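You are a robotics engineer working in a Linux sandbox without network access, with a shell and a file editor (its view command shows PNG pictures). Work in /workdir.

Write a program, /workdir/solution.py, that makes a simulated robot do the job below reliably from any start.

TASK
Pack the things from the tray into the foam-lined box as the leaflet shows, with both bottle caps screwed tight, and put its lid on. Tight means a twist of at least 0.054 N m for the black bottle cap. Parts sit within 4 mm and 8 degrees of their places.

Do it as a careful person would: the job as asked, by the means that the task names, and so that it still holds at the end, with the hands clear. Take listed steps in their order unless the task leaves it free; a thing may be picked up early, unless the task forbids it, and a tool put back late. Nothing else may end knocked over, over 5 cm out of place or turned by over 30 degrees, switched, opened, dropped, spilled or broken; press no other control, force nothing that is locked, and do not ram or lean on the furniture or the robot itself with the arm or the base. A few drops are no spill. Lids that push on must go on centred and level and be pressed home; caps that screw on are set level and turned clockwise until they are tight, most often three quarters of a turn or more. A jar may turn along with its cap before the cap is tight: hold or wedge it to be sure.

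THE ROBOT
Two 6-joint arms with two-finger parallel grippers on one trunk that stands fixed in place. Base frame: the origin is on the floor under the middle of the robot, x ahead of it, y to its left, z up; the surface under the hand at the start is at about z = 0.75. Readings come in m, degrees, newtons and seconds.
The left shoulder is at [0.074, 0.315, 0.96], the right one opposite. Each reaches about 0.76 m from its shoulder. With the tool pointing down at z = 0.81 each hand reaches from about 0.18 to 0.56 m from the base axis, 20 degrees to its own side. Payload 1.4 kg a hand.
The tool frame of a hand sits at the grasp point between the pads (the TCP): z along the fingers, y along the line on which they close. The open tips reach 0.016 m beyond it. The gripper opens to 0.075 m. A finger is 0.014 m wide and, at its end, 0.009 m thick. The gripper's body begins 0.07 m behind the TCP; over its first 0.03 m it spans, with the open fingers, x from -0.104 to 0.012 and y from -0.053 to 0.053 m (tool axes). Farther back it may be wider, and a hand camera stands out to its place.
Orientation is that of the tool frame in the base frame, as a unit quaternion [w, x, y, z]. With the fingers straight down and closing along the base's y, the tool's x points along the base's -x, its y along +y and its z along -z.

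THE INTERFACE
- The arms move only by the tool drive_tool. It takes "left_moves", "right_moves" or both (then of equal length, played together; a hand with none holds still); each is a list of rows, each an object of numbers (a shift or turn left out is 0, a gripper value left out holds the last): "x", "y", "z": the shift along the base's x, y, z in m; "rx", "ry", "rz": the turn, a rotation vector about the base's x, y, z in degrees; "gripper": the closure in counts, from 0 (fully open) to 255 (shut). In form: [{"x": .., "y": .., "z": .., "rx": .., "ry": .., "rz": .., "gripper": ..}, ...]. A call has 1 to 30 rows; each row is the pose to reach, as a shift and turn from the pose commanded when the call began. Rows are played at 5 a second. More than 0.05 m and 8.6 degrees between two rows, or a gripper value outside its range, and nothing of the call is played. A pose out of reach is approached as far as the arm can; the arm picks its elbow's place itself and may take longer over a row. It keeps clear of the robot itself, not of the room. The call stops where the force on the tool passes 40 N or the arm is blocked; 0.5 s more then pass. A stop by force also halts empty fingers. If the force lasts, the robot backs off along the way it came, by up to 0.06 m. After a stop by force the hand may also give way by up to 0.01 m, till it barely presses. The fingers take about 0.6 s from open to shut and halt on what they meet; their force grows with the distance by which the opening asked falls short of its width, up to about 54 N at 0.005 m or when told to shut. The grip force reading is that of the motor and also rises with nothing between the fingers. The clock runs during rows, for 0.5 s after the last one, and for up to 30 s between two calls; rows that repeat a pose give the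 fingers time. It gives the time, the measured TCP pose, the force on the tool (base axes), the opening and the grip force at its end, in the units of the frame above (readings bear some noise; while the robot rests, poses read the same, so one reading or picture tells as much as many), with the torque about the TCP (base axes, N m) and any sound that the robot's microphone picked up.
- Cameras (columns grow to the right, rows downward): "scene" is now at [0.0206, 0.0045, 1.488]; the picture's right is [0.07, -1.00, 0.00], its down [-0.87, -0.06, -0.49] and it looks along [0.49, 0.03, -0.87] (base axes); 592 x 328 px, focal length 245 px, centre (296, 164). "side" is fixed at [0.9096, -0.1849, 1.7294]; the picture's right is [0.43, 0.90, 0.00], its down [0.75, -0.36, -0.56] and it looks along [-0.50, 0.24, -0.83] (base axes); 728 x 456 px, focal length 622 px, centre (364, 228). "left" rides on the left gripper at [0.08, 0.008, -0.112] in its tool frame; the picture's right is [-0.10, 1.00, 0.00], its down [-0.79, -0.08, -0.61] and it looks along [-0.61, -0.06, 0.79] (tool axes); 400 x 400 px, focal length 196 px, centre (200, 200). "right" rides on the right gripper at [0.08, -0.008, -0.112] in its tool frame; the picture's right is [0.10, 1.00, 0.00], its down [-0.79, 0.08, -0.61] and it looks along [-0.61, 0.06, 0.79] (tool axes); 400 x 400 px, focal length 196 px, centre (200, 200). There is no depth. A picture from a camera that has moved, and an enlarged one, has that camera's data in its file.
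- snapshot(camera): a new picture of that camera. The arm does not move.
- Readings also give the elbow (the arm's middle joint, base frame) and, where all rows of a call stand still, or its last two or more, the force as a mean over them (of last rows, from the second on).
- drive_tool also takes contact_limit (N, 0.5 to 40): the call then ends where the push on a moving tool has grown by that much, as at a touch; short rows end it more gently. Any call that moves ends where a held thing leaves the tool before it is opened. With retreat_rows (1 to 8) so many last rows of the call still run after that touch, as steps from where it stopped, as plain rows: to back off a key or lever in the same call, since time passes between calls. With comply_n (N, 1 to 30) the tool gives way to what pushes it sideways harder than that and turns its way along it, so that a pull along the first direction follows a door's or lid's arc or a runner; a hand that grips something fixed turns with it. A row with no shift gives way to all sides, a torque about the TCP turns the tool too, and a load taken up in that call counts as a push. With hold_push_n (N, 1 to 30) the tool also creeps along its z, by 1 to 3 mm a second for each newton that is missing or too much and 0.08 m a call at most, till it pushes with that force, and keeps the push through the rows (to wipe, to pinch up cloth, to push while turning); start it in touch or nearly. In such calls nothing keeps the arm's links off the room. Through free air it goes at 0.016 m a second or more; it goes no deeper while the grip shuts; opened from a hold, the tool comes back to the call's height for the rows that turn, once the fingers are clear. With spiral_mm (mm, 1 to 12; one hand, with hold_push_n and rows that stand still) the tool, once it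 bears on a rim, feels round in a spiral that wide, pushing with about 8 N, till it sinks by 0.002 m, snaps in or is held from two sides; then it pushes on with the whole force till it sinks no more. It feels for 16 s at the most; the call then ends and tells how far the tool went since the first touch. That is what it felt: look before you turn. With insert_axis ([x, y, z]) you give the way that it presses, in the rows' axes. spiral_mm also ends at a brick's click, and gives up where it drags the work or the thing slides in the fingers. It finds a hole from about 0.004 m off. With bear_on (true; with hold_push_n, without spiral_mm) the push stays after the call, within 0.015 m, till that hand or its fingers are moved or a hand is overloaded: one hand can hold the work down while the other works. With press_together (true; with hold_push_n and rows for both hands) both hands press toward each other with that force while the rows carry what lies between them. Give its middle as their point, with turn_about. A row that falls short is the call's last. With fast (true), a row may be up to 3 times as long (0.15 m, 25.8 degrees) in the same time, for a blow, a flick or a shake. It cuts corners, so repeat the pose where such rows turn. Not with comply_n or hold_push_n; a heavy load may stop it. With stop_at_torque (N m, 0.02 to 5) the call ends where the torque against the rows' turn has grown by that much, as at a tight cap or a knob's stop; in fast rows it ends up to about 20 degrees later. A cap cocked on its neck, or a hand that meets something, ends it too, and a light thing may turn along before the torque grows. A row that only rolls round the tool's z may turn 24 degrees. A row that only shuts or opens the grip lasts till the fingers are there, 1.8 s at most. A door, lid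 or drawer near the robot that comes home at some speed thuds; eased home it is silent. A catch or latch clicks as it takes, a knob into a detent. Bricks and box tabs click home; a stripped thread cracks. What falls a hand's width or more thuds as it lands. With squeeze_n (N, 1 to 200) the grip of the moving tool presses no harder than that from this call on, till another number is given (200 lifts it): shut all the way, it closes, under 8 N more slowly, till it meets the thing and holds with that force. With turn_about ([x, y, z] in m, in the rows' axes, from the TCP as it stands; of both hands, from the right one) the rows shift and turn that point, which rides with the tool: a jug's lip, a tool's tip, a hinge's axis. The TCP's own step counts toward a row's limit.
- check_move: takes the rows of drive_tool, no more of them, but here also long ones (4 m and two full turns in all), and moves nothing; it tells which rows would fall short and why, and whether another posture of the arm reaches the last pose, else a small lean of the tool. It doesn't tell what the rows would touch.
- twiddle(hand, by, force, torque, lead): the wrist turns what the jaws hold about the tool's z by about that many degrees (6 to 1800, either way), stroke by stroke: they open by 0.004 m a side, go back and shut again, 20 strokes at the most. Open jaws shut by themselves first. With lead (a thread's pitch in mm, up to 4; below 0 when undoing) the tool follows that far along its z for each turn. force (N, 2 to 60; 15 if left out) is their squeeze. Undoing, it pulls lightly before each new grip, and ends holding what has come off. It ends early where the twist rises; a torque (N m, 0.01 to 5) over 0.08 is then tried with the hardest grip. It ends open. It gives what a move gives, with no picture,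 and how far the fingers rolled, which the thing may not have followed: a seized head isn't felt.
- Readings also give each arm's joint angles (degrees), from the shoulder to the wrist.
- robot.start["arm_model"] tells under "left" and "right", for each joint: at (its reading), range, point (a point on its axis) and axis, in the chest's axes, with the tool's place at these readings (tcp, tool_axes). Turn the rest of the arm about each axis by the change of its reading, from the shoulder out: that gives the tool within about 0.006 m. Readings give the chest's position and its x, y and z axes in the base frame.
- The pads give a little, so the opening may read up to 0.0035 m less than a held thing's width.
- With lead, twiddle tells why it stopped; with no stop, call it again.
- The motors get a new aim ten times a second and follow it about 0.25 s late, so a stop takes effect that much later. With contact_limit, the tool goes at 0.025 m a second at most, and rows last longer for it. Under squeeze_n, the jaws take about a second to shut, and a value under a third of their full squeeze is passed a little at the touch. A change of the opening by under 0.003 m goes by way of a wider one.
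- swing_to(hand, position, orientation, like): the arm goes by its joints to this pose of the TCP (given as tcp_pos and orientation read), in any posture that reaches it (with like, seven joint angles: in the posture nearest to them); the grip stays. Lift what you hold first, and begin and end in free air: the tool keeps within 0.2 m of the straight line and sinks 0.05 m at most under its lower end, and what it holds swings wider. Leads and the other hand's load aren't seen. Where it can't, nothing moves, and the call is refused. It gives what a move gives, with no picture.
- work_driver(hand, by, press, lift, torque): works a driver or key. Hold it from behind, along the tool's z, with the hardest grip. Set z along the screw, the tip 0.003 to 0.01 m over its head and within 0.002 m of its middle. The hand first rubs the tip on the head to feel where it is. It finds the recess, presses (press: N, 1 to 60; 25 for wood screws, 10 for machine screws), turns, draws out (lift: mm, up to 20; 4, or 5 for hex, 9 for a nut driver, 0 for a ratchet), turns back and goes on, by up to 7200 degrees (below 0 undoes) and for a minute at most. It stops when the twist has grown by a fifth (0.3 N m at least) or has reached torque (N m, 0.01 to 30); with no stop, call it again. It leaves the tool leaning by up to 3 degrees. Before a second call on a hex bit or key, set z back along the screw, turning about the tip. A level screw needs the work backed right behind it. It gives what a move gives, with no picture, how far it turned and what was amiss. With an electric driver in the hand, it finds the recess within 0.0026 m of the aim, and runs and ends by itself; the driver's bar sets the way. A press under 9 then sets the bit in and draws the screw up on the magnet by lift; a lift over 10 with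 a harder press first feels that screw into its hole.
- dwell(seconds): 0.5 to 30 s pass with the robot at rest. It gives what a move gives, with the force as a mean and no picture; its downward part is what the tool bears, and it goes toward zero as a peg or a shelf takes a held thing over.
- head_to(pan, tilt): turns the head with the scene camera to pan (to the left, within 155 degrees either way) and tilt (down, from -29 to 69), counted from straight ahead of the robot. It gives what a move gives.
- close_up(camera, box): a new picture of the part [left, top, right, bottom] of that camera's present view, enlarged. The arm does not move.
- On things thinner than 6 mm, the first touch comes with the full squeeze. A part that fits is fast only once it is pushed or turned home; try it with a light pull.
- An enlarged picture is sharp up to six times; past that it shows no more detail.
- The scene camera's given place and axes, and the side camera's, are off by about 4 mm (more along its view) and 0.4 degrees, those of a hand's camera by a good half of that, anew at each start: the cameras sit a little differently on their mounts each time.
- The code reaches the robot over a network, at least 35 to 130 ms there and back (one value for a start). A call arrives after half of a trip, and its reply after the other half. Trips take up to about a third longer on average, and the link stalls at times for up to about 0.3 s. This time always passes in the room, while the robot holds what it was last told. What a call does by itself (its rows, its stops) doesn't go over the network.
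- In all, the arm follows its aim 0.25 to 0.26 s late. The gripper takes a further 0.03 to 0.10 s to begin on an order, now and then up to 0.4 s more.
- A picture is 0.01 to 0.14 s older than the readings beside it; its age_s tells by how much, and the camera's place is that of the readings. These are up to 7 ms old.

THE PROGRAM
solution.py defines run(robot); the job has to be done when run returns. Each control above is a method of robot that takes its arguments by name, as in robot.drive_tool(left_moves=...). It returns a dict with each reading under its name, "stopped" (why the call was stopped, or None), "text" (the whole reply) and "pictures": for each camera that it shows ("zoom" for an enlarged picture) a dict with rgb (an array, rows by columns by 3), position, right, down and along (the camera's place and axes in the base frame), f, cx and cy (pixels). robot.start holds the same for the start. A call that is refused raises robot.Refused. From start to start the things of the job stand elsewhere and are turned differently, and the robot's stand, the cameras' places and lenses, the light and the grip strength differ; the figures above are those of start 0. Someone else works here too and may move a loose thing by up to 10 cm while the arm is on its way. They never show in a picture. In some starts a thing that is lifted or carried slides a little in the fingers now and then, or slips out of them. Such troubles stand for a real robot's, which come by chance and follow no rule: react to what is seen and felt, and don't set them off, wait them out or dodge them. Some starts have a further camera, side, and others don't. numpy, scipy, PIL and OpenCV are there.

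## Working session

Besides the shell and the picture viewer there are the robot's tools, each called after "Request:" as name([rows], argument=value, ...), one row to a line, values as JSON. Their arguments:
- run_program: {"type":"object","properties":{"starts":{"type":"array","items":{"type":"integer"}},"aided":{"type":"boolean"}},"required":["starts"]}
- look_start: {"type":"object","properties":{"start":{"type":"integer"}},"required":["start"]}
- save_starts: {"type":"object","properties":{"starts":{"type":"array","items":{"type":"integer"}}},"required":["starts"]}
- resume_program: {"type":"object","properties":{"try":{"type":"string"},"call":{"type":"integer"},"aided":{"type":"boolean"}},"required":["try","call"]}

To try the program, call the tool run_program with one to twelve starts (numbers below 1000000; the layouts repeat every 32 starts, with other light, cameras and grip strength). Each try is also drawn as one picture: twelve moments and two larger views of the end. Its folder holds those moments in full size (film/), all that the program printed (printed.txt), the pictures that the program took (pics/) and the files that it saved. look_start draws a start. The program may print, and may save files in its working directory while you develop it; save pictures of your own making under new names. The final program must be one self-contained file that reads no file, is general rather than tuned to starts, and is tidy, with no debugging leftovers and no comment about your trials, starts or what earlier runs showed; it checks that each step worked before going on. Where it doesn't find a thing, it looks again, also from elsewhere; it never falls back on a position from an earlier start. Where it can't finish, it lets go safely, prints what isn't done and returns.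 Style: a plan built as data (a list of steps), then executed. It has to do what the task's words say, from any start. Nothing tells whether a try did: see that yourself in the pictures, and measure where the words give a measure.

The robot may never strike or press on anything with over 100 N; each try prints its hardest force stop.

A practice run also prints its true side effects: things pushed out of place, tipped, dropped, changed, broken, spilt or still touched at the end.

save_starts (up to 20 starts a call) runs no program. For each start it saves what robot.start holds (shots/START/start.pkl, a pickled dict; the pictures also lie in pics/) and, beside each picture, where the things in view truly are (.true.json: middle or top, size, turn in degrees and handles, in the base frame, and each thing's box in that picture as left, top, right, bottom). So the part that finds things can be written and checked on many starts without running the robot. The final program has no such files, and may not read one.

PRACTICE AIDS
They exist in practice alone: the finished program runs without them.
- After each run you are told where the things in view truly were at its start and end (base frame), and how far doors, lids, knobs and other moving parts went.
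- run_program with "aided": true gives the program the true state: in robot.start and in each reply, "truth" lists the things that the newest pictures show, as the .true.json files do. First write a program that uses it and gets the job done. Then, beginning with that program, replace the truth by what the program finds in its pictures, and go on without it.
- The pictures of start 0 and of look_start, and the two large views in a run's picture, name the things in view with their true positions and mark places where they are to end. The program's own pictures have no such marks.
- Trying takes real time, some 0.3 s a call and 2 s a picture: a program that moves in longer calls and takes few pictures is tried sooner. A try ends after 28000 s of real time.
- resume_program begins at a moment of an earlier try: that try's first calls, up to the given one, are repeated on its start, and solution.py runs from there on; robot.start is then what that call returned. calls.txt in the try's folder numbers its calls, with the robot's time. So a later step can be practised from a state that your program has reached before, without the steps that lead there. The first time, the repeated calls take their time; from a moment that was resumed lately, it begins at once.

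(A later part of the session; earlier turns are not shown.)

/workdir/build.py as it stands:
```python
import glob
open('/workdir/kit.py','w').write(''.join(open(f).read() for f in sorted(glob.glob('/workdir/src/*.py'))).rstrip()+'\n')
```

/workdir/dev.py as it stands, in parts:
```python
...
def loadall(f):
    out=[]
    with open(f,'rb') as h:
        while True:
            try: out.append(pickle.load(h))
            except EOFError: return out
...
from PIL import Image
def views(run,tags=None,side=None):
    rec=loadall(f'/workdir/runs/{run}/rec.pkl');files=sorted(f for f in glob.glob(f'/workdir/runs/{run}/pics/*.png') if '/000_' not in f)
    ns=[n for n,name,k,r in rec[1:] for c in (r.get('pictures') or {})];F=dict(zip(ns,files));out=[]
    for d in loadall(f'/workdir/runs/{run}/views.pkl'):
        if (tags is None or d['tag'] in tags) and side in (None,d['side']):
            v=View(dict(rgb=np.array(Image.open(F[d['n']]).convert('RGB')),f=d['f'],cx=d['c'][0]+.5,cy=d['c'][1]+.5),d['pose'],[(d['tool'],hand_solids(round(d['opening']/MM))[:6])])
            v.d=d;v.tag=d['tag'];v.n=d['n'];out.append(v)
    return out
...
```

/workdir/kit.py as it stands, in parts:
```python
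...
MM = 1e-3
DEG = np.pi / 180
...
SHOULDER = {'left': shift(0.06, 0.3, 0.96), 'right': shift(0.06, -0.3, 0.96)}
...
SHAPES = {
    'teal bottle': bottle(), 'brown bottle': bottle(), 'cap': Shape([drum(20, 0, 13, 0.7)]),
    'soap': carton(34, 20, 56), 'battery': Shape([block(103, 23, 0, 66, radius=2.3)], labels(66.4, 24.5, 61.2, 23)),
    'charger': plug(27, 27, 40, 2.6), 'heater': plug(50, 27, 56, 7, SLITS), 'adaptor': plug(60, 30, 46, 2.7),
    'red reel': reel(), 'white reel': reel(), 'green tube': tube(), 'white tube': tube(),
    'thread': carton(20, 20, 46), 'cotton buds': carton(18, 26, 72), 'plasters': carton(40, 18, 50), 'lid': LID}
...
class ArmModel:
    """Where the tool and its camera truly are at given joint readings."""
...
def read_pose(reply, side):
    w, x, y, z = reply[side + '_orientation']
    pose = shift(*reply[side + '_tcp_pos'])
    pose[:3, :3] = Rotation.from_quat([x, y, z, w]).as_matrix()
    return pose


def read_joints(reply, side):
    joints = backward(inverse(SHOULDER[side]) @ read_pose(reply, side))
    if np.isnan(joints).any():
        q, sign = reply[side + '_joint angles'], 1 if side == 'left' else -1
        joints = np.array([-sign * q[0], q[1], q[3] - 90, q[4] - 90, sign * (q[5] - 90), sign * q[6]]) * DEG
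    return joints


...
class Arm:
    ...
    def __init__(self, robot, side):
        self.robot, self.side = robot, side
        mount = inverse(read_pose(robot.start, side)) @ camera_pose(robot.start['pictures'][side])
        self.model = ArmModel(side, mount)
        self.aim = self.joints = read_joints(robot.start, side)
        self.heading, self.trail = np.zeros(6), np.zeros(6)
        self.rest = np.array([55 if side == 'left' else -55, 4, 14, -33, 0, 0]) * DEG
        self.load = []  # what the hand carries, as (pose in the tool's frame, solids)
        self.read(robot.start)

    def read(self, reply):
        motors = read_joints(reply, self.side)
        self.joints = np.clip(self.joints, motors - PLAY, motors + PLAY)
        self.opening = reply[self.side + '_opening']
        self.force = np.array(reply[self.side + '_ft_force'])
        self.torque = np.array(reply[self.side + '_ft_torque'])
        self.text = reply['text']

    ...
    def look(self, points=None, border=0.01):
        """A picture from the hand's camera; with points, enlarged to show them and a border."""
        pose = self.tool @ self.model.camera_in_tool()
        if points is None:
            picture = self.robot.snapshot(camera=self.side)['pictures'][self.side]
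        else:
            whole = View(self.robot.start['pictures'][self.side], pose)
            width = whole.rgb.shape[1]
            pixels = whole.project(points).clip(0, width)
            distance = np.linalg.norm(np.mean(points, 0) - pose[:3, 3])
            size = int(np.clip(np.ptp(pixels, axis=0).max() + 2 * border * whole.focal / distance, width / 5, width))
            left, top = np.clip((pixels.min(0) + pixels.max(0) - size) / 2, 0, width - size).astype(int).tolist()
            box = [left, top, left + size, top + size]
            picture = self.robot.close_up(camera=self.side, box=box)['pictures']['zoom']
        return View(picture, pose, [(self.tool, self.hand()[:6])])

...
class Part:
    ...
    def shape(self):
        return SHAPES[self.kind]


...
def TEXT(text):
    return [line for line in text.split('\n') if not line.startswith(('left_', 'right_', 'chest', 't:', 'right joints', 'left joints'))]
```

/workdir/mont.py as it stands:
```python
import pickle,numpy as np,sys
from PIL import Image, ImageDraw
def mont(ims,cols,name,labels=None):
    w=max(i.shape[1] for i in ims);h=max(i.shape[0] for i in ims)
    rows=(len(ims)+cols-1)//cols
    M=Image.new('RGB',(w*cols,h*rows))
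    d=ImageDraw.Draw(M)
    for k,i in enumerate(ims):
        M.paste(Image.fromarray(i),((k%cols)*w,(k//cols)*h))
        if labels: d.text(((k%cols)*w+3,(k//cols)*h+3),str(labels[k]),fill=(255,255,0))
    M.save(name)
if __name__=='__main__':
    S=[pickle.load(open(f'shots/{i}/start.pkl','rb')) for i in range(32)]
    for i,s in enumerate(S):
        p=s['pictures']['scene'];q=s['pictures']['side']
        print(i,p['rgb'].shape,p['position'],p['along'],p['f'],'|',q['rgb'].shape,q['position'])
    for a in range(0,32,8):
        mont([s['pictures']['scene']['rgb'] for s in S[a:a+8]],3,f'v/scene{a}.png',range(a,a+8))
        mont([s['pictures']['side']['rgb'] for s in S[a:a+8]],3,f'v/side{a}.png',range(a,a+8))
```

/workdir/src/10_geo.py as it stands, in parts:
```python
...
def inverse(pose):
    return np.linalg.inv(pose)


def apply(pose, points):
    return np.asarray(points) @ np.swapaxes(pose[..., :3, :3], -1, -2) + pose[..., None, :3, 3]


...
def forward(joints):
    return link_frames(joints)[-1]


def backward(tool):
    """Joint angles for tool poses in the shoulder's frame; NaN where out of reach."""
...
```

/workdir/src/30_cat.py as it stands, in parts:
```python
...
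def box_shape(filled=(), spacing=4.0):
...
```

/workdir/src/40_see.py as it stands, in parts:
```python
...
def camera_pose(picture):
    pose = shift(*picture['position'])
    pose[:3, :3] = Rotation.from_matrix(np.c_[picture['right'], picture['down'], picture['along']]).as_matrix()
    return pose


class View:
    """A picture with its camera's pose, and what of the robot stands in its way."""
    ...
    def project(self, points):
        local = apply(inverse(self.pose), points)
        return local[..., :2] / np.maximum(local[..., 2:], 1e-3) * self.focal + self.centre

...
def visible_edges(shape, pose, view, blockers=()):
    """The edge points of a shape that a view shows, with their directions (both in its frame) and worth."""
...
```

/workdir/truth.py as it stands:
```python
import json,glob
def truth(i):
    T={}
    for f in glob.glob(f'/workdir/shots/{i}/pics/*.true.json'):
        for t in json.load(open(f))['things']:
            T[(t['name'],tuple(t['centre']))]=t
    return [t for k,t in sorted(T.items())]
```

Request:
run_program(starts=[17], aided=true)

```text
start 17: the program crashed; ended at 87 s after 53 calls; force stops 0; side effects: kit rinse is still touched; picture: runs/011_start17/film.png
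truly, at the start (base frame, m): foam-lined travel box middle [0.351, -0.06, 0.795], turned -89.0 degrees; brown bath oil bottle middle [0.377, 0.274, 0.785], turned 164.0 degrees; teal mouthwash bottle middle [0.444, 0.368, 0.785], turned 69.0 degrees; blue travel battery middle [0.523, 0.335, 0.787], turned -90.0 degrees; blue travel battery middle [0.523, 0.195, 0.787], turned -90.0 degrees; pink soap carton middle [0.316, 0.348, 0.782], turned 95.0 degrees; black travel adaptor middle [0.51, 0.481, 0.781], turned -1.0 degrees; white mat heater middle [0.615, 0.265, 0.786], turned -170.0 degrees; orange cube charger middle [0.395, 0.23, 0.782], turned -90.0 degrees; white cable reel middle [0.595, 0.147, 0.78], turned -174.0 degrees; red cable reel middle [0.31, 0.282, 0.784], turned 107.0 degrees; white shower gel tube middle [0.472, 0.275, 0.792], turned 176.0 degrees; green hand cream tube middle [0.357, 0.355, 0.792], turned 107.0 degrees; yellow plaster carton middle [0.465, 0.171, 0.779], turned -147.0 degrees; purple cotton bud carton middle [0.286, 0.171, 0.79], turned -4.0 degrees; beige thread carton middle [0.275, 0.355, 0.777], turned 95.0 degrees
truly, at the end (base frame, m): foam-lined travel box middle [0.351, -0.06, 0.795], turned -89.0 degrees; brown bath oil bottle middle [0.377, 0.274, 0.785], turned 164.0 degrees; teal mouthwash bottle middle [0.29, -0.082, 0.888], turned -89.0 degrees; blue travel battery middle [0.523, 0.335, 0.787], turned -90.0 degrees; blue travel battery middle [0.523, 0.195, 0.787], turned -90.0 degrees; pink soap carton middle [0.316, 0.348, 0.782], turned 95.0 degrees; black travel adaptor middle [0.51, 0.481, 0.781], turned -1.0 degrees; white mat heater middle [0.615, 0.265, 0.786], turned -170.0 degrees; orange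 cube charger middle [0.395, 0.23, 0.782], turned -90.0 degrees; white cable reel middle [0.595, 0.147, 0.78], turned -174.0 degrees; red cable reel middle [0.31, 0.282, 0.784], turned 107.0 degrees; white shower gel tube middle [0.472, 0.275, 0.792], turned 176.0 degrees; green hand cream tube middle [0.357, 0.355, 0.792], turned 107.0 degrees; yellow plaster carton middle [0.465, 0.171, 0.779], turned -147.0 degrees; purple cotton bud carton middle [0.286, 0.171, 0.79], turned -4.0 degrees; beige thread carton middle [0.275, 0.355, 0.777], turned 95.0 degrees
Traceback (most recent call last):
  File "solution.py", line 11, in run
    try: job.pack(name)
         ~~~~~~~~^^^^^^
  File "/workdir/kit.py", line 1208, in pack
    self.insert(part, leg, name)
    ~~~~~~~~~~~^^^^^^^^^^^^^^^^^
  File "/workdir/kit.py", line 1147, in insert
    self.check_hold(arm, part, view, spread((0.3, 0.3, 0.3), 0.3))
    ~~~~~~~~~~~~~~~^^^^^^^^^^^^^^^^^^^^^^^^^^^^^^^^^^^^^^^^^^^^^^^
  File "/workdir/kit.py", line 1113, in check_hold
    found = fit(part.shape, arm.tool @ held, [view], lever(inverse(held)) @ sigma, blockers)
  File "/workdir/kit.py", line 482, in fit
    np.maximum.at(profiles, (np.arange(len(pixels))[:, None], np.rint(offsets / cell).astype(int) + bins // 2),
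    ~~~~~~~~~~~~~^^^^^^^^^^^^^^^^^^^^^^^^^^^^^^^^^^^^^^^^^^^^^^^^^^^^^^^^^^^^^^^^^^^^^^^^^^^^^^^^^^^^^^^^^^^^^^
IndexError: index 49 is out of bounds for axis 1 with size 49
```

```bash
cd /workdir; cat > sub.py <<'E'
def sub(f,a,b):
    f='/workdir/src/'+[x for x in __import__('os').listdir('/workdir/src') if x.startswith(str(f))][0] if isinstance(f,int) else f
    s=open(f).read();assert a in s,(f,a);open(f,'w').write(s.replace(a,b))
def between(f,a,b,new):
    f='/workdir/src/'+[x for x in __import__('os').listdir('/workdir/src') if x.startswith(str(f))][0] if isinstance(f,int) else f
    s=open(f).read();i=s.index(a);j=s.index(b,i) if b else len(s);open(f,'w').write(s[:i]+new+s[j:])
E
python - <<'E'
from sub import *
sub(40,"""            np.maximum.at(profiles, (np.arange(len(pixels))[:, None], np.rint(offsets / cell).astype(int) + bins // 2),
                          strengths * worth[pick, None])""","""            cells = np.rint(offsets.clip(-reach, reach) / cell).astype(int) + bins // 2
            np.maximum.at(profiles, (np.arange(len(pixels))[:, None], cells), strengths * worth[pick, None])""")
sub(55,"View(self.robot.start['pictures'][self.side], pose)","View(self.lens, pose)")
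sub(55,"""        mount = inverse(read_pose(robot.start, side)) @ camera_pose(robot.start['pictures'][side])
        self.model = ArmModel(side, mount)
""","""        self.lens = robot.start['pictures'][side]
        self.model = ArmModel(side, inverse(read_pose(robot.start, side)) @ camera_pose(self.lens))
""")
E
python build.py; cat runs/011_start17/log.txt
cat > sf.py <<'E'
"""sf.py run n0 n1 [size]: the program's pictures with their fits drawn in"""
from dev import *
run=sys.argv[1];run=[d for d in sorted(os.listdir('runs')) if d.startswith(run)][0]
ns=set()
for a in sys.argv[2].split(','):
    a=list(map(int,a.split('-')));ns|=set(range(a[0],a[-1]+1))
size=int(sys.argv[3]) if len(sys.argv)>3 else 400
F=loadall(f'runs/{run}/fits.pkl');ims=[];lab=[];B=box_shape()
for v in views(run,ns=ns):
    k=size/v.rgb.shape[1];im=cv2.resize(v.rgb,(size,size),interpolation=cv2.INTER_AREA if k<1 else cv2.INTER_CUBIC)
    for n,kind,pose in F:
        if n==v.n:
            sh=B if kind=='box' else SHAPES[kind];p,a,w=visible_edges(sh,pose,v)
            for u in (v.project(apply(pose,p)) if len(p) else []):
                x,y=((u+.5)*k).astype(int);im[y:y+1+(size>450),x:x+1+(size>450)]=(0,255,255) if kind=='box' else (255,255,0)
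    ims.append(im);lab.append(f'{v.n} {v.tag}')
mont(ims,min(len(ims),1600//size),'v/a.png',lab)
E
python - <<'E'
from sub import *
sub('dev.py',"def views(run,tags=None,side=None):","def views(run,tags=None,side=None,ns=None):\n    want=ns")
sub('dev.py',"and side in (None,d['side']):","and side in (None,d['side']) and (want is None or d['n'] in want):")
E
python sf.py 011 44-53; ls runs/011_start17/pics | tail -4
```

```text
[22 34s 9c] cal right [0.3 0.7 0.5 0.3 0.5 0.4 0.6 0.8 0.7 1. ]
[43 70s 17c] cal left [2.3 0.5 0.5 0.6 0.6 0.2 0.8 0.7 0.7 0.1]
[43 70s 18c] teal bottle left final slant 0 [ 0.  0. 46.] [0. 1. 0.]
[45 75s 18c]  sight 0.68 156 [1.5 -1.9 -0.2 | -0.1 0.0 -0.7]
[47 76s 18c]  sight 0.71 145 [-0.6 0.1 -0.5 | 0.2 -0.1 -0.7]
[48 79s 18c]  down None [-0.1 -0.0 -1.4 | 0.0 -0.1 0.1] [-0.2  0.   0.4]
[49 80s 18c]  grip 0.0227 0.024 [0.2 0.5 -0.4 | -0.1 0.0 0.3] [3.3 1.2 1.2]
[51 82s 18c]  hold 0.64 125 [2.2 0.0 0.5 | -0.4 -1.3 -0.2]
063_zoom.json
063_zoom.png
067_zoom.json
067_zoom.png
```

View /workdir/v/a.png

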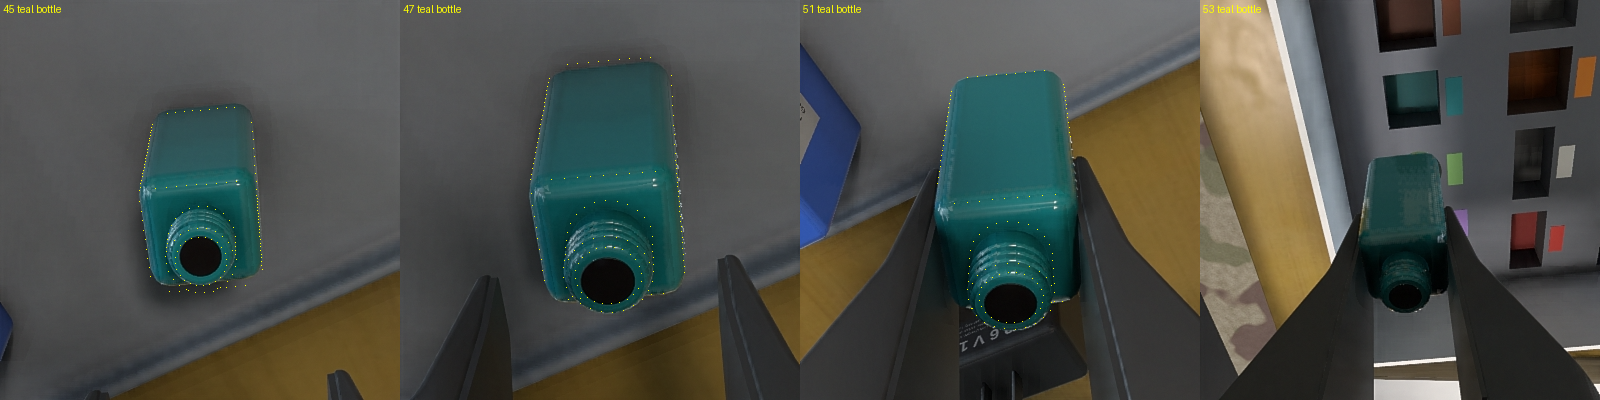

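Request:
run_program(starts=[17], aided=true)

```text
start 17: the program ran to its end; ended at 567 s after 372 calls; force stops 0; side effects: none; picture: runs/012_start17/film.png
truly, at the start (base frame, m): foam-lined travel box middle [0.351, -0.06, 0.795], turned -89.0 degrees; brown bath oil bottle middle [0.377, 0.274, 0.785], turned 164.0 degrees; teal mouthwash bottle middle [0.444, 0.368, 0.785], turned 69.0 degrees; blue travel battery middle [0.523, 0.335, 0.787], turned -90.0 degrees; blue travel battery middle [0.523, 0.195, 0.787], turned -90.0 degrees; pink soap carton middle [0.316, 0.348, 0.782], turned 95.0 degrees; black travel adaptor middle [0.51, 0.481, 0.781], turned -1.0 degrees; white mat heater middle [0.615, 0.265, 0.786], turned -170.0 degrees; orange cube charger middle [0.395, 0.23, 0.782], turned -90.0 degrees; white cable reel middle [0.595, 0.147, 0.78], turned -174.0 degrees; red cable reel middle [0.31, 0.282, 0.784], turned 107.0 degrees; white shower gel tube middle [0.472, 0.275, 0.792], turned 176.0 degrees; green hand cream tube middle [0.357, 0.355, 0.792], turned 107.0 degrees; yellow plaster carton middle [0.465, 0.171, 0.779], turned -147.0 degrees; purple cotton bud carton middle [0.286, 0.171, 0.79], turned -4.0 degrees; beige thread carton middle [0.275, 0.355, 0.777], turned 95.0 degrees
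truly, at the end (base frame, m): foam-lined travel box middle [0.352, -0.064, 0.795], turned -89.0 degrees; brown bath oil bottle middle [0.296, -0.046, 0.791], turned 91.0 degrees; teal mouthwash bottle middle [0.297, -0.082, 0.791], turned -89.0 degrees; blue travel battery middle [0.411, 0.014, 0.793], turned 90.0 degrees; blue travel battery middle [0.414, -0.141, 0.793], turned -90.0 degrees; pink soap carton middle [0.413, -0.063, 0.788], turned 91.0 degrees; black travel adaptor middle [0.509, 0.478, 0.781], turned -1.0 degrees; white mat heater middle [0.356, -0.031, 0.796], turned 92.0 degrees; orange cube charger middle [0.357, -0.081, 0.788], turned -91.0 degrees; white cable reel middle [0.356, -0.122, 0.79], turned 91.0 degrees; red cable reel middle [0.358, -0.171, 0.79], turned 91.0 degrees; white shower gel tube middle [0.296, -0.006, 0.798], turned 92.0 degrees; green hand cream tube middle [0.297, -0.121, 0.798], turned 91.0 degrees; yellow plaster carton middle [0.295, 0.041, 0.785], turned 91.0 degrees; purple cotton bud carton middle [0.298, -0.156, 0.796], turned -89.0 degrees; beige thread carton middle [0.298, -0.185, 0.783], turned -89.0 degrees
```

```bash
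cd /workdir; cut -c1-260 runs/012_start17/log.txt | head -120
```

```text
[22 35s 11c] cal right [0.8 1.4 0.8 0.2 0.6 0.2 0.5 0.3 0.4 0.9]
[43 72s 20c] cal left [2.1 0.6 0.8 0.5 1.8 0.8 0.7 0.7 0.9 0.5]
[43 72s 20c] teal bottle left final slant 0 [ 0.  0. 46.] [0. 1. 0.]
[45 77s 20c]  sight 0.65 157 [0.5 -2.5 -0.4 | 0.1 -0.1 -2.9]
[47 79s 20c]  sight 0.64 153 [1.3 -0.6 0.3 | -0.1 0.1 0.1]
[48 81s 20c]  down None [0.7 -0.6 -0.7 | -0.0 0.2 0.2] [-2.8 -0.2  0.3]
[49 82s 20c]  grip 0.023 0.024 [0.6 -0.7 0.4 | 0.0 0.2 0.3] [ 1.1 -0.1  0.7]
[51 84s 20c]  hold 0.65 124 [2.2 0.4 0.2 | -0.1 -1.4 -0.4]
[53 89s 20c]  hold 0.67 114 [-0.0 -0.1 0.0 | 0.0 0.0 -0.0]
[53 89s 20c]  box 0.95 352 [0.3 0.7 -0.3 | 0.1 -0.1 -0.0] part [4.9 -2.6 96.0 | 1.9 -3.5 -0.2]
[55 91s 20c]  hold 0.66 114 [0.2 0.1 -0.1 | 0.1 -0.2 -0.0]
[55 91s 20c]  box 0.95 190 [0.2 -0.3 0.4 | -0.0 -0.0 0.1] part [1.1 0.1 35.1 | 0.2 -0.2 -0.3]
[57 92s 20c]  hold 0.67 124 [-0.4 -0.1 -0.2 | -0.0 0.1 -0.0]
[57 92s 21c]  box 0.95 122 [-0.4 0.5 -0.1 | 0.0 0.0 0.0] part [-1.7 1.5 24.9 | -0.1 0.2 0.4]
[59 93s 21c]  hold 0.67 124 [-0.1 -0.0 0.0 | -0.1 0.0 0.0]
[59 93s 21c]  box 0.95 130 [0.3 -1.4 -0.0 | -0.0 0.1 -0.1] part [-0.2 2.2 23.3 | -0.1 0.0 0.3]
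[60 95s 21c]  in None [0.5 0.2 -0.1 | 0.3 -0.5 -0.0] [ 0.2 -0.6 -0.4]
[63 97s 21c]  sight 0.59 119 [-0.2 -1.7 -0.4 | 0.5 -0.1 -0.6]
[63 97s 21c] brown bottle left final slant 15 [ 3.365  0.    50.557] [ 0. -1.  0.]
[65 101s 21c]  sight 0.69 145 [-3.3 -0.7 -0.5 | 0.1 0.0 -1.1]
[67 102s 21c]  sight 0.7 153 [-0.5 -0.9 0.0 | -0.1 -0.1 0.1]
[68 104s 21c]  down None [0.9 0.3 -0.5 | 0.1 0.0 -0.0] [-0.2 -0.4  1.2]
[69 105s 21c]  grip 0.0231 0.024 [2.1 0.1 0.7 | 0.1 0.0 -0.1] [0.3 0.1 0.4]
[71 107s 21c]  hold 0.66 114 [-1.5 -0.6 1.3 | -0.4 0.5 0.5]
[73 110s 21c]  hold 0.72 114 [-0.2 0.0 0.1 | -0.0 0.1 0.0]
[73 110s 22c]  box 0.94 446 [0.4 0.7 -0.3 | -0.1 0.1 -0.1] part [0.1 0.1 93.9 | 0.4 -0.2 0.0]
[75 112s 22c]  hold 0.71 116 [0.3 -0.0 -0.4 | -0.0 -0.0 -0.0]
[75 112s 22c]  box 0.93 270 [-0.9 1.0 0.9 | 0.1 -0.0 -0.3] part [-1.1 -1.7 36.0 | -0.3 0.2 0.2]
[77 113s 22c]  hold 0.7 116 [-0.1 -0.2 -0.1 | -0.1 0.1 -0.0]
[77 113s 22c]  box 0.93 195 [-0.6 0.1 0.3 | 0.0 0.1 0.0] part [0.1 0.2 25.1 | -0.0 0.1 -0.1]
[79 114s 22c]  hold 0.71 115 [-0.1 -0.1 -0.0 | -0.1 0.1 -0.0]
[79 114s 22c]  box 0.92 185 [0.3 0.2 -0.5 | 0.0 -0.0 0.0] part [0.1 0.2 23.4 | -0.2 0.2 -0.1]
[80 116s 22c]  in None [-0.0 0.4 -0.7 | -0.0 0.2 -0.1] [-1.3  2.5  0.1]
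[83 118s 22c]  sight 0.63 117 [0.5 2.4 -0.2 | -0.6 0.2 -0.1]
[83 118s 23c] soap left final slant 15 [ 3.365  0.    54.557] [ 0. -1.  0.]
[85 122s 23c]  sight 0.91 117 [0.0 -3.4 0.1 | -0.1 -0.0 0.2]
[87 123s 23c]  sight 0.86 110 [0.5 -0.9 0.4 | -0.1 0.1 -0.1]
[88 125s 23c]  down None [0.3 0.2 1.0 | -0.0 0.1 0.1] [0.9 0.9 0.5]
[89 127s 23c]  grip 0.019 0.02 [0.2 -1.1 2.3 | 0.3 -0.1 -0.5] [ 0.8 -0.1  0.9]
[91 128s 23c]  hold 0.88 89 [0.2 -0.7 0.4 | -0.4 -0.2 -0.0]
[93 132s 23c]  hold 0.92 89 [0.1 -0.1 0.0 | -0.0 -0.1 -0.0]
[93 132s 23c]  box 0.93 590 [3.1 3.1 -2.9 | 0.3 -0.5 -0.2] part [-0.9 1.1 100.4 | 0.0 0.4 0.0]
[95 133s 23c]  hold 0.91 88 [0.0 0.0 0.0 | 0.0 -0.1 -0.0]
[95 133s 23c]  box 0.91 350 [-4.2 -1.0 1.9 | -0.1 0.4 -0.2] part [5.4 5.2 30.4 | 0.7 -1.0 0.1]
[97 134s 23c]  hold 0.87 88 [-0.0 0.0 -0.0 | 0.1 0.0 -0.0]
[97 134s 23c]  box 0.91 290 [0.0 0.0 0.7 | -0.0 0.1 0.0] part [2.5 3.3 19.6 | 0.9 -0.9 0.0]
[99 135s 23c]  hold 0.87 88 [-0.0 0.0 0.0 | -0.0 0.0 -0.0]
[99 135s 23c]  box 0.92 279 [0.2 0.0 -0.4 | -0.1 0.1 0.0] part [-0.0 0.0 18.9 | 0.2 -0.2 0.0]
[100 137s 23c]  in None [-0.5 -1.0 2.3 | -0.1 0.3 0.0] [ 0.1 -0.2  0.3]
[103 140s 23c]  sight 0.92 88 [-0.7 -0.1 -0.4 | 0.1 -0.1 -0.3]
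[103 140s 24c] left battery left final slant 0 [ 0.  0. 56.] [ 0. -1.  0.]
[105 147s 24c]  sight 0.92 185 [1.0 3.4 0.3 | -0.0 0.1 -0.3]
[107 148s 24c]  sight 0.91 185 [-1.9 -0.0 -0.1 | 0.0 -0.1 0.1]
[108 151s 24c]  down None [1.2 -0.5 0.0 | 0.0 0.2 0.3] [ 0.7  0.4 -0.2]
[109 152s 24c]  grip 0.0227 0.023 [1.3 0.0 0.7 | -0.1 0.2 0.3] [-2.4  0.4  1.9]
[111 154s 24c]  hold 0.87 116 [0.5 -0.0 -0.4 | 0.1 -0.5 -0.0]
[113 160s 24c]  hold 0.85 116 [0.0 -0.0 -0.0 | 0.2 0.0 0.0]
[113 160s 25c]  box 0.95 468 [-0.6 1.0 0.0 | -0.1 -0.2 -0.4] part [-0.9 0.3 93.2 | -0.5 1.6 0.5]
[115 161s 25c]  hold 0.92 116 [-0.1 -0.1 -0.0 | 0.1 0.1 0.1]
[115 161s 25c]  box 0.96 306 [-0.6 -0.6 0.5 | -0.0 0.1 -0.0] part [-1.1 0.7 37.6 | -0.2 0.6 0.1]
[117 162s 25c]  hold 0.92 90 [0.1 -0.1 0.0 | -0.0 -0.0 0.1]
[117 162s 25c]  box 0.95 280 [0.2 0.0 0.1 | 0.1 -0.0 0.1] part [0.7 1.6 20.8 | 0.4 -0.4 0.0]
[119 163s 25c]  hold 0.93 88 [0.1 -0.1 0.0 | -0.0 -0.0 0.0]
[119 163s 25c]  box 0.96 274 [0.6 0.5 -0.3 | 0.0 -0.1 0.1] part [0.4 1.1 21.0 | 0.4 -0.3 0.0]
[120 165s 25c]  in None [-0.3 -0.3 -0.0 | -0.3 0.3 -0.2] [ 0.7 -0.4 -2.3]
[123 168s 25c]  sight 0.92 155 [-1.5 0.5 0.9 | -0.3 -0.5 -0.8]
[123 168s 25c] right battery left final slant 30 [-6.5    0.    63.258] [0. 1. 0.]
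[125 170s 25c]  sight 0.9 168 [3.3 2.2 -0.7 | 0.0 0.1 -0.3]
[127 172s 25c]  sight 0.83 167 [-0.6 0.2 -0.3 | -0.3 -0.0 0.5]
[128 174s 25c]  down None [-0.4 -0.8 0.7 | -0.1 -0.1 -0.0] [ 1.   0.5 -0.4]
[129 175s 25c]  grip 0.0226 0.023 [-0.3 -0.8 1.1 | -0.0 -0.1 -0.0] [-0.1  0.5  0.6]
[131 177s 26c]  hold 0.85 135 [-0.7 0.9 0.7 | 0.5 0.3 -0.3]
[133 182s 26c]  hold 0.88 136 [-0.2 0.0 0.0 | -0.1 -0.0 -0.1]
[133 182s 26c]  box 0.9 500 [0.9 -0.9 0.7 | -0.1 -0.1 -0.4] part [-5.7 -6.4 87.2 | 0.1 0.2 0.4]
[135 183s 26c]  hold 0.81 134 [-0.3 -0.0 0.1 | 0.1 0.1 -0.1]
[135 183s 26c]  box 0.9 398 [-0.4 0.0 -0.6 | -0.1 -0.0 0.0] part [-7.1 -7.7 25.7 | -1.2 1.8 -0.2]
[137 184s 26c]  hold 0.79 134 [-0.2 -0.0 0.1 | 0.1 0.0 -0.1]
[137 184s 26c]  box 0.91 354 [1.1 -0.4 0.7 | 0.1 0.1 -0.3] part [-6.3 -0.7 19.6 | -0.5 0.9 0.3]
[139 185s 26c]  hold 0.81 134 [-0.1 -0.1 0.0 | -0.1 0.0 -0.0]
[139 185s 26c]  box 0.91 341 [-0.1 -1.4 -1.6 | -0.1 -0.0 -0.0] part [-3.0 1.2 21.2 | -0.4 0.2 0.2]
[140 187s 26c]  in None [-0.4 0.2 0.7 | -0.1 -0.0 0.3] [-1.8  1.5  0.4]
[143 190s 26c]  sight 0.95 92 [-0.7 -1.2 -0.6 | 1.1 0.2 -0.1]
[143 190s 27c] charger left final slant 0 [ 0.  0. 39.] [-1.  0.  0.]
[145 194s 27c]  sight 0.87 126 [-0.5 3.5 0.1 | 0.0 0.0 -0.8]
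[147 196s 27c]  sight 0.84 134 [0.2 0.1 0.1 | 0.0 0.1 0.1]
[148 198s 27c]  down None [-0.4 0.1 -0.3 | 0.1 0.0 0.1] [1.9 0.6 0.2]
[149 199s 27c]  grip 0.0256 0.027 [1.0 -0.2 0.7 | -0.1 0.3 0.3] [0.6 0.2 0.8]
[151 201s 27c]  hold 0.84 121 [-0.3 0.7 -0.3 | 0.4 -0.1 -0.1]
[153 204s 27c]  hold 0.83 116 [0.1 0.0 0.2 | -0.0 -0.1 0.0]
[153 204s 27c]  box 0.92 334 [-0.4 0.4 0.4 | -0.0 0.0 -0.0] part [3.8 -0.3 96.5 | 3.7 -4.7 -0.0]
[155 205s 27c]  hold 0.84 116 [-0.1 -0.2 0.2 | -0.1 0.0 -0.0]
[155 205s 27c]  box 0.93 157 [1.3 -0.3 -0.5 | -0.1 0.0 -0.1] part [-1.4 0.4 36.6 | 0.1 0.0 -0.0]
[157 206s 27c]  hold 0.85 116 [-0.1 -0.2 0.2 | -0.2 0.1 -0.0]
[157 206s 27c]  box 0.93 159 [-0.2 -0.1 0.4 | -0.0 -0.0 -0.1] part [2.4 3.1 29.0 | 0.6 -0.6 0.4]
[159 207s 27c]  hold 0.85 116 [-0.0 -0.1 0.2 | -0.1 0.0 -0.0]
[159 207s 27c]  box 0.94 121 [0.5 -0.4 0.0 | -0.0 0.0 0.0] part [-1.4 -0.7 19.2 | -0.3 0.2 -0.1]
[160 209s 27c]  in None [0.7 -0.6 11.5 | -0.1 -0.2 -0.2] [0.6 0.2 7. ]
[161 226s 27c]  spiral [1.8 -0.6 11.4 | 0.4 -0.2 -1.0] [0.8 1.4 9.8] ['the left tool went since the first touch: [0.0007, -0.0009, -0.0003]']
[162 227s 27c]  in None [2.2 -0.6 10.8 | 0.2 -0.1 -0.9] [-1.   2.1 14. ]
[163 244s 27c]  spiral [5.3 -0.1 12.8 | -1.0 0.4 -0.8] [-0.2  2.2  9.5] ['the left tool went since the first touch: [0.0011, -0.0009, 0.0014]']
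[164 246s 27c]  in None [3.3 -0.7 9.7 | 0.0 -0.6 -0.5] [-3.4  5.7 13.5]
[165 262s 27c]  spiral [5.3 -1.3 12.5 | -1.0 -0.7 -0.4] [0.3 2.9 8.9] ['the left tool went since the first touch: [0.0004, -0.0005, 0.0011]']
[168 265s 27c]  sight 0.36 92 [0.9 -0.1 0.1 | -0.0 0.5 -0.2]
[168 265s 28c] heater left final slant 30 [ 3.     0.    42.196] [ 0. -1.  0.]
[170 271s 28c]  sight 0.81 141 [-1.5 0.5 0.4 | -0.0 -0.0 -0.4]
[172 272s 28c]  sight 0.79 138 [-1.0 0.6 -0.6 | -0.1 0.0 -0.1]
[173 274s 28c]  down None [11.8 -1.5 13.1 | -0.3 1.1 -0.6] [-0.8 -0.1  0. ]
[174 275s 28c]  grip 0.0262 0.027 [12.7 -1.2 14.5 | -0.2 1.1 -0.6] [-2.1  0.4 -0.5]
[176 277s 28c]  hold 0.93 20 [-1.0 -0.4 0.9 | -0.1 0.1 -0.3]
[178 283s 28c]  hold 0.82 20 [0.0 -0.0 -0.0 | -0.0 -0.0 0.0]
[178 283s 28c]  box 0.95 345 [-3.2 -0.3 -0.3 | 0.2 -0.1 -0.4] part [2.5 3.5 73.2 | -0.7 -1.7 1.1]
[180 284s 28c]  hold 0.81 20 [-0.1 0.0 0.1 | 0.0 0.0 -0.0]
[180 284s 29c]  box 0.83 75 [-0.6 -0.3 1.0 | -0.0 0.1 0.0] part [-2.0 0.8 15.0 | -0.3 -1.1 0.7]
[182 285s 29c]  hold 0.88 12 [0.0 -0.0 0.0 | -0.0 0.0 -0.0]
[182 285s 29c]  box 0.88 59 [0.3 0.2 -0.8 | -0.0 0.0 0.0] part [-2.0 0.7 13.7 | -0.0 -1.1 0.7]
[184 286s 29c]  hold 0.9 14 [0.0 0.0 0.0 | -0.0 0.0 -0.0]
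[184 286s 29c]  box 0.91 53 [-0.1 -0.1 -0.1 | -0.1 -0.1 0.0] part [-2.0 0.7 13.7 | 0.0 -1.0 0.6]
[185 288s 29c]  in stopped in row 2 (left hand): the force on the tool changed by as much as was asked; the commanded pose now lies on the row's line, as far along as the tool got [-1.7 1.2 14.1 | 0.3 -1.0 0.6] [-0.4  0.6 -0.5]
[186 305s 29c]  spiral [-3.6 0.3 13.1 | -0.4 1.3 0.7] [-2.4  2.6  8.7] ['the left tool went since the first touch: [0.0003, 0.0002, -0.0001]']
[187 307s 29c]  in None [-2.8 -0.4 13.1 | -0.3 1.0 0.5] [-3.7  4.1 16.2]
```

```bash
cd /workdir; cat > rr.py <<'E'
"""rr.py run n0 n1: calls with the joints' trailing"""
from dev import *
run=[d for d in sorted(os.listdir('runs')) if d.startswith(sys.argv[1])][0];n0,n1=map(int,sys.argv[2:4])
rec=loadall(f'runs/{run}/rec.pkl');aim={s:inverse(SHOULDER[s])@read_pose(rec[0][3],s) for s in SHOULDER};side='left';prev=rec[0][3]
for n,name,k,r in rec[1:]:
    x=''
    for s in SHOULDER:
        if s+'_moves' in k:
            side=s;w=k[s+'_moves'][-1];p=aim[s].copy();p[:3,:3]=Rotation.from_rotvec([w['rx'],w['ry'],w['rz']],degrees=True).as_matrix()@p[:3,:3];p[:3,3]+=[w['x'],w['y'],w['z']];aim[s]=p
            x='rows %d dz %.1f %s'%(len(k[s+'_moves']),w['z']*1e3,{a:b for a,b in k.items() if 'moves' not in a} or '')
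            if r['stopped'] or 'hold_push_n' in k: aim[s]=inverse(SHOULDER[s])@read_pose(r,s)
    if n0<=n<=n1:
        q=read_joints(r,side)
        print(n,name[:5],'%.1f'%(r['t']-prev['t']),side[0],'q',(q/DEG).round(0).astype(int),'lag',((backward(aim[side])-q)/DEG).round(1),'mm',((forward(q)-aim[side])[:3,3]/MM).round(1),'F',r[side+'_ft_force'],x,' '.join(TEXT(r['text']))[:110] if name!='close_up' else '')
    prev=r
E
python rr.py 012 90 100;python rr.py 012 130 140; python rr.py 012 157 160; python rr.py 012 171 186; sed -n '120,400p' runs/012_start17/log.txt | grep -E "TROUBLE|final|rest| in |spiral|grip" | cut -c1-170
```

```text
90 drive 1.6 l q [ 10   4  29 -28 -14 -95] lag [-0.  -0.1 -0.7  0.4 -0.2 -0.1] mm [-2.5  0.2 -3.4] F [0.3, 0.4, -1.6] rows 5 dz 93.2  
130 drive 1.6 l q [ -7  51 -39 -11 -29 -82] lag [ 0.1 -0.2 -2.2  0.8 -0.5  0.1] mm [ -5.6   1.5 -11.6] F [-3.6, -0.2, -3.8] rows 5 dz 93.3  
[187 307s 29c]  in None [-2.8 -0.4 13.1 | -0.3 1.0 0.5] [-3.7  4.1 16.2]
[188 323s 29c]  spiral [-2.9 -0.6 13.5 | -1.0 2.8 0.6] [0.  0.5 9.1] ['the left tool went since the first touch: [0.0002, 0.0005, 0.0001]']
[189 325s 29c]  in None [-2.0 -1.2 12.8 | -0.2 0.7 -0.0] [-3.4  3.6 16.8]
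[190 341s 29c]  spiral [-0.8 -2.5 12.7 | -0.5 1.5 0.8] [-1.9  0.   9.5] ['the left tool went since the first touch: [0.0001, 0.0005, 0.0]']
[193 344s 29c] adaptor left final slant 15 [-3.365  0.    44.557] [0. 1. 0.]
[198 352s 29c]  down stopped in row 2 (left hand): the force on the tool changed by as much as was asked; the commanded pose now lies on the row's line, as far along as t
[199 354s 29c]  grip 0.0003 0.03 [-2.5 23.6 -35.4 | 1.6 4.1 -1.6] [0.7 0.4 2.4]
[210 364s 30c]  in None [0.3 0.9 0.7 | 0.1 0.1 0.1] [ 0.1  0.4 -0.3]
[213 367s 31c] red reel left final slant 30 [ 5.    0.   46.66] [ 0. -1.  0.]
[219 375s 31c]  grip 0.0173 0.018000000000000002 [0.5 0.0 0.4 | -0.1 -0.1 -0.3] [-0.2  0.5  1. ]
[230 386s 31c]  in None [0.2 0.2 0.7 | 0.1 0.3 -0.0] [ 0.8 -1.1  0.7]
[233 388s 32c] white reel left final slant 30 [ 3.     0.    43.196] [ 0. -1.  0.]
[239 399s 32c]  grip 0.0172 0.018000000000000002 [1.8 0.6 2.2 | 0.1 0.1 0.3] [ 2.3 -1.6  0.9]
[250 412s 33c]  in None [-0.4 0.7 -0.6 | 0.0 -0.1 -0.1] [-0.6  1.1  0.7]
[253 415s 33c] green tube left final slant 15 [ 1.553  0.    43.796] [ 0. -1.  0.]
[259 424s 33c]  grip 0.0173 0.018000000000000002 [2.0 -0.3 0.1 | 0.1 0.1 -0.1] [0.9 0.6 1.3]
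[270 435s 34c]  in stopped in row 4 (left hand): the force on the tool changed by as much as was asked; the commanded pose now lies on the row's line, as far along as the
[271 439s 34c]  spiral [-5.9 -0.7 8.3 | -0.3 1.5 -0.1] [0.8 1.3 0.1] ['the left tool went since the first touch: [0.0007, -0.0039, -0.0107]', 'stopped in row 1 (left hand
[272 440s 34c]  in None [-5.2 -0.9 7.4 | -0.3 1.3 -0.1] [0.  0.2 1.3]
[275 443s 34c] white tube left final slant 15 [ 1.553  0.    43.796] [ 0. -1.  0.]
[281 452s 34c]  grip 0.0176 0.018000000000000002 [1.2 -0.9 1.3 | -0.1 -0.0 -0.1] [ 0.4 -0.7 -0.2]
[292 462s 35c]  in None [-0.2 0.9 5.1 | 0.2 -0.1 0.1] [-1.5  0.6  3.4]
[295 465s 38c] thread left rest slant 15 [ 1.553  0.    35.796] [ 0. -1.  0.]
[301 476s 38c]  grip 0.0188 0.02 [-1.0 -2.9 2.2 | 0.5 -0.1 -0.2] [-0.9 -0.3  0. ]
[306 483s 38c]  set down stopped in row 3 (left hand): the force on the tool changed by as much as was asked; the commanded pose now lies on the row's line, as far along 
[309 486s 39c] thread right final slant 0 [ 0.  0. 45.] [ 0. -1.  0.]
[316 500s 39c]  grip 0.0187 0.02 [0.8 5.8 -11.8 | -1.4 0.3 -0.2] [-0.2 -0.3  3.6]
[327 511s 39c]  in None [0.2 0.0 0.3 | 0.0 -0.0 0.2] [-0.4  1.   0.2]
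[330 514s 40c] cotton buds right final slant 0 [ 0.  0. 62.] [ 0. -1.  0.]
[336 522s 40c]  grip 0.0245 0.026000000000000002 [-0.4 2.0 5.9 | -0.6 -0.2 0.1] [-2.3 -6.4  0.1]
[347 532s 41c]  in None [-1.3 0.8 -0.6 | 0.1 0.4 0.2] [1.2 1.8 0.1]
[350 535s 41c] plasters left final slant 15 [ 2.588  0.    43.659] [ 0. -1.  0.]
[357 548s 42c]  grip 0.0165 0.018000000000000002 [1.8 0.6 -1.1 | -0.2 0.0 0.2] [-0.2  0.1  1.4]
[368 559s 42c]  in None [-0.7 -0.2 0.7 | 0.1 0.1 0.0] [-0.4 -0.8 -0.2]Traceback (most recent call last):
  File "/workdir/rr.py", line 13, in <module>
    q=read_joints(r,side)
  File "/workdir/kit.py", line 686, in read_joints
    joints = backward(inverse(SHOULDER[side]) @ read_pose(reply, side))
                                                ~~~~~~~~~^^^^^^^^^^^^^
  File "/workdir/kit.py", line 679, in read_pose
    w, x, y, z = reply[side + '_orientation']
                 ~~~~~^^^^^^^^^^^^^^^^^^^^^^^
KeyError: 'left_orientation'
Traceback (most recent call last):
  File "/workdir/rr.py", line 13, in <module>
    q=read_joints(r,side)
  File "/workdir/kit.py", line 686, in read_joints
    joints = backward(inverse(SHOULDER[side]) @ read_pose(reply, side))
                                                ~~~~~~~~~^^^^^^^^^^^^^
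  File "/workdir/kit.py", line 679, in read_pose
    w, x, y, z = reply[side + '_orientation']
                 ~~~~~^^^^^^^^^^^^^^^^^^^^^^^
KeyError: 'left_orientation'
Traceback (most recent call last):
  File "/workdir/rr.py", line 13, in <module>
    q=read_joints(r,side)
  File "/workdir/kit.py", line 686, in read_joints
    joints = backward(inverse(SHOULDER[side]) @ read_pose(reply, side))
                                                ~~~~~~~~~^^^^^^^^^^^^^
  File "/workdir/kit.py", line 679, in read_pose
    w, x, y, z = reply[side + '_orientation']
                 ~~~~~^^^^^^^^^^^^^^^^^^^^^^^
KeyError: 'left_orientation'
Traceback (most recent call last):
  File "/workdir/rr.py", line 14, in <module>
    print(n,name[:5],'%.1f'%(r['t']-prev['t']),side[0],'q',(q/DEG).round(0).astype(int),'lag',((backward(aim[side])-q)/DEG).round(1),'mm',((forward(q)-aim[side])[:3,3]/MM).round(1),'F',r[side+'_ft_force'],x,' '.join(TEXT(r['text']))[:110] if name!='close_up' else '')
                                    ~~~~^^^^^
KeyError: 't'
```

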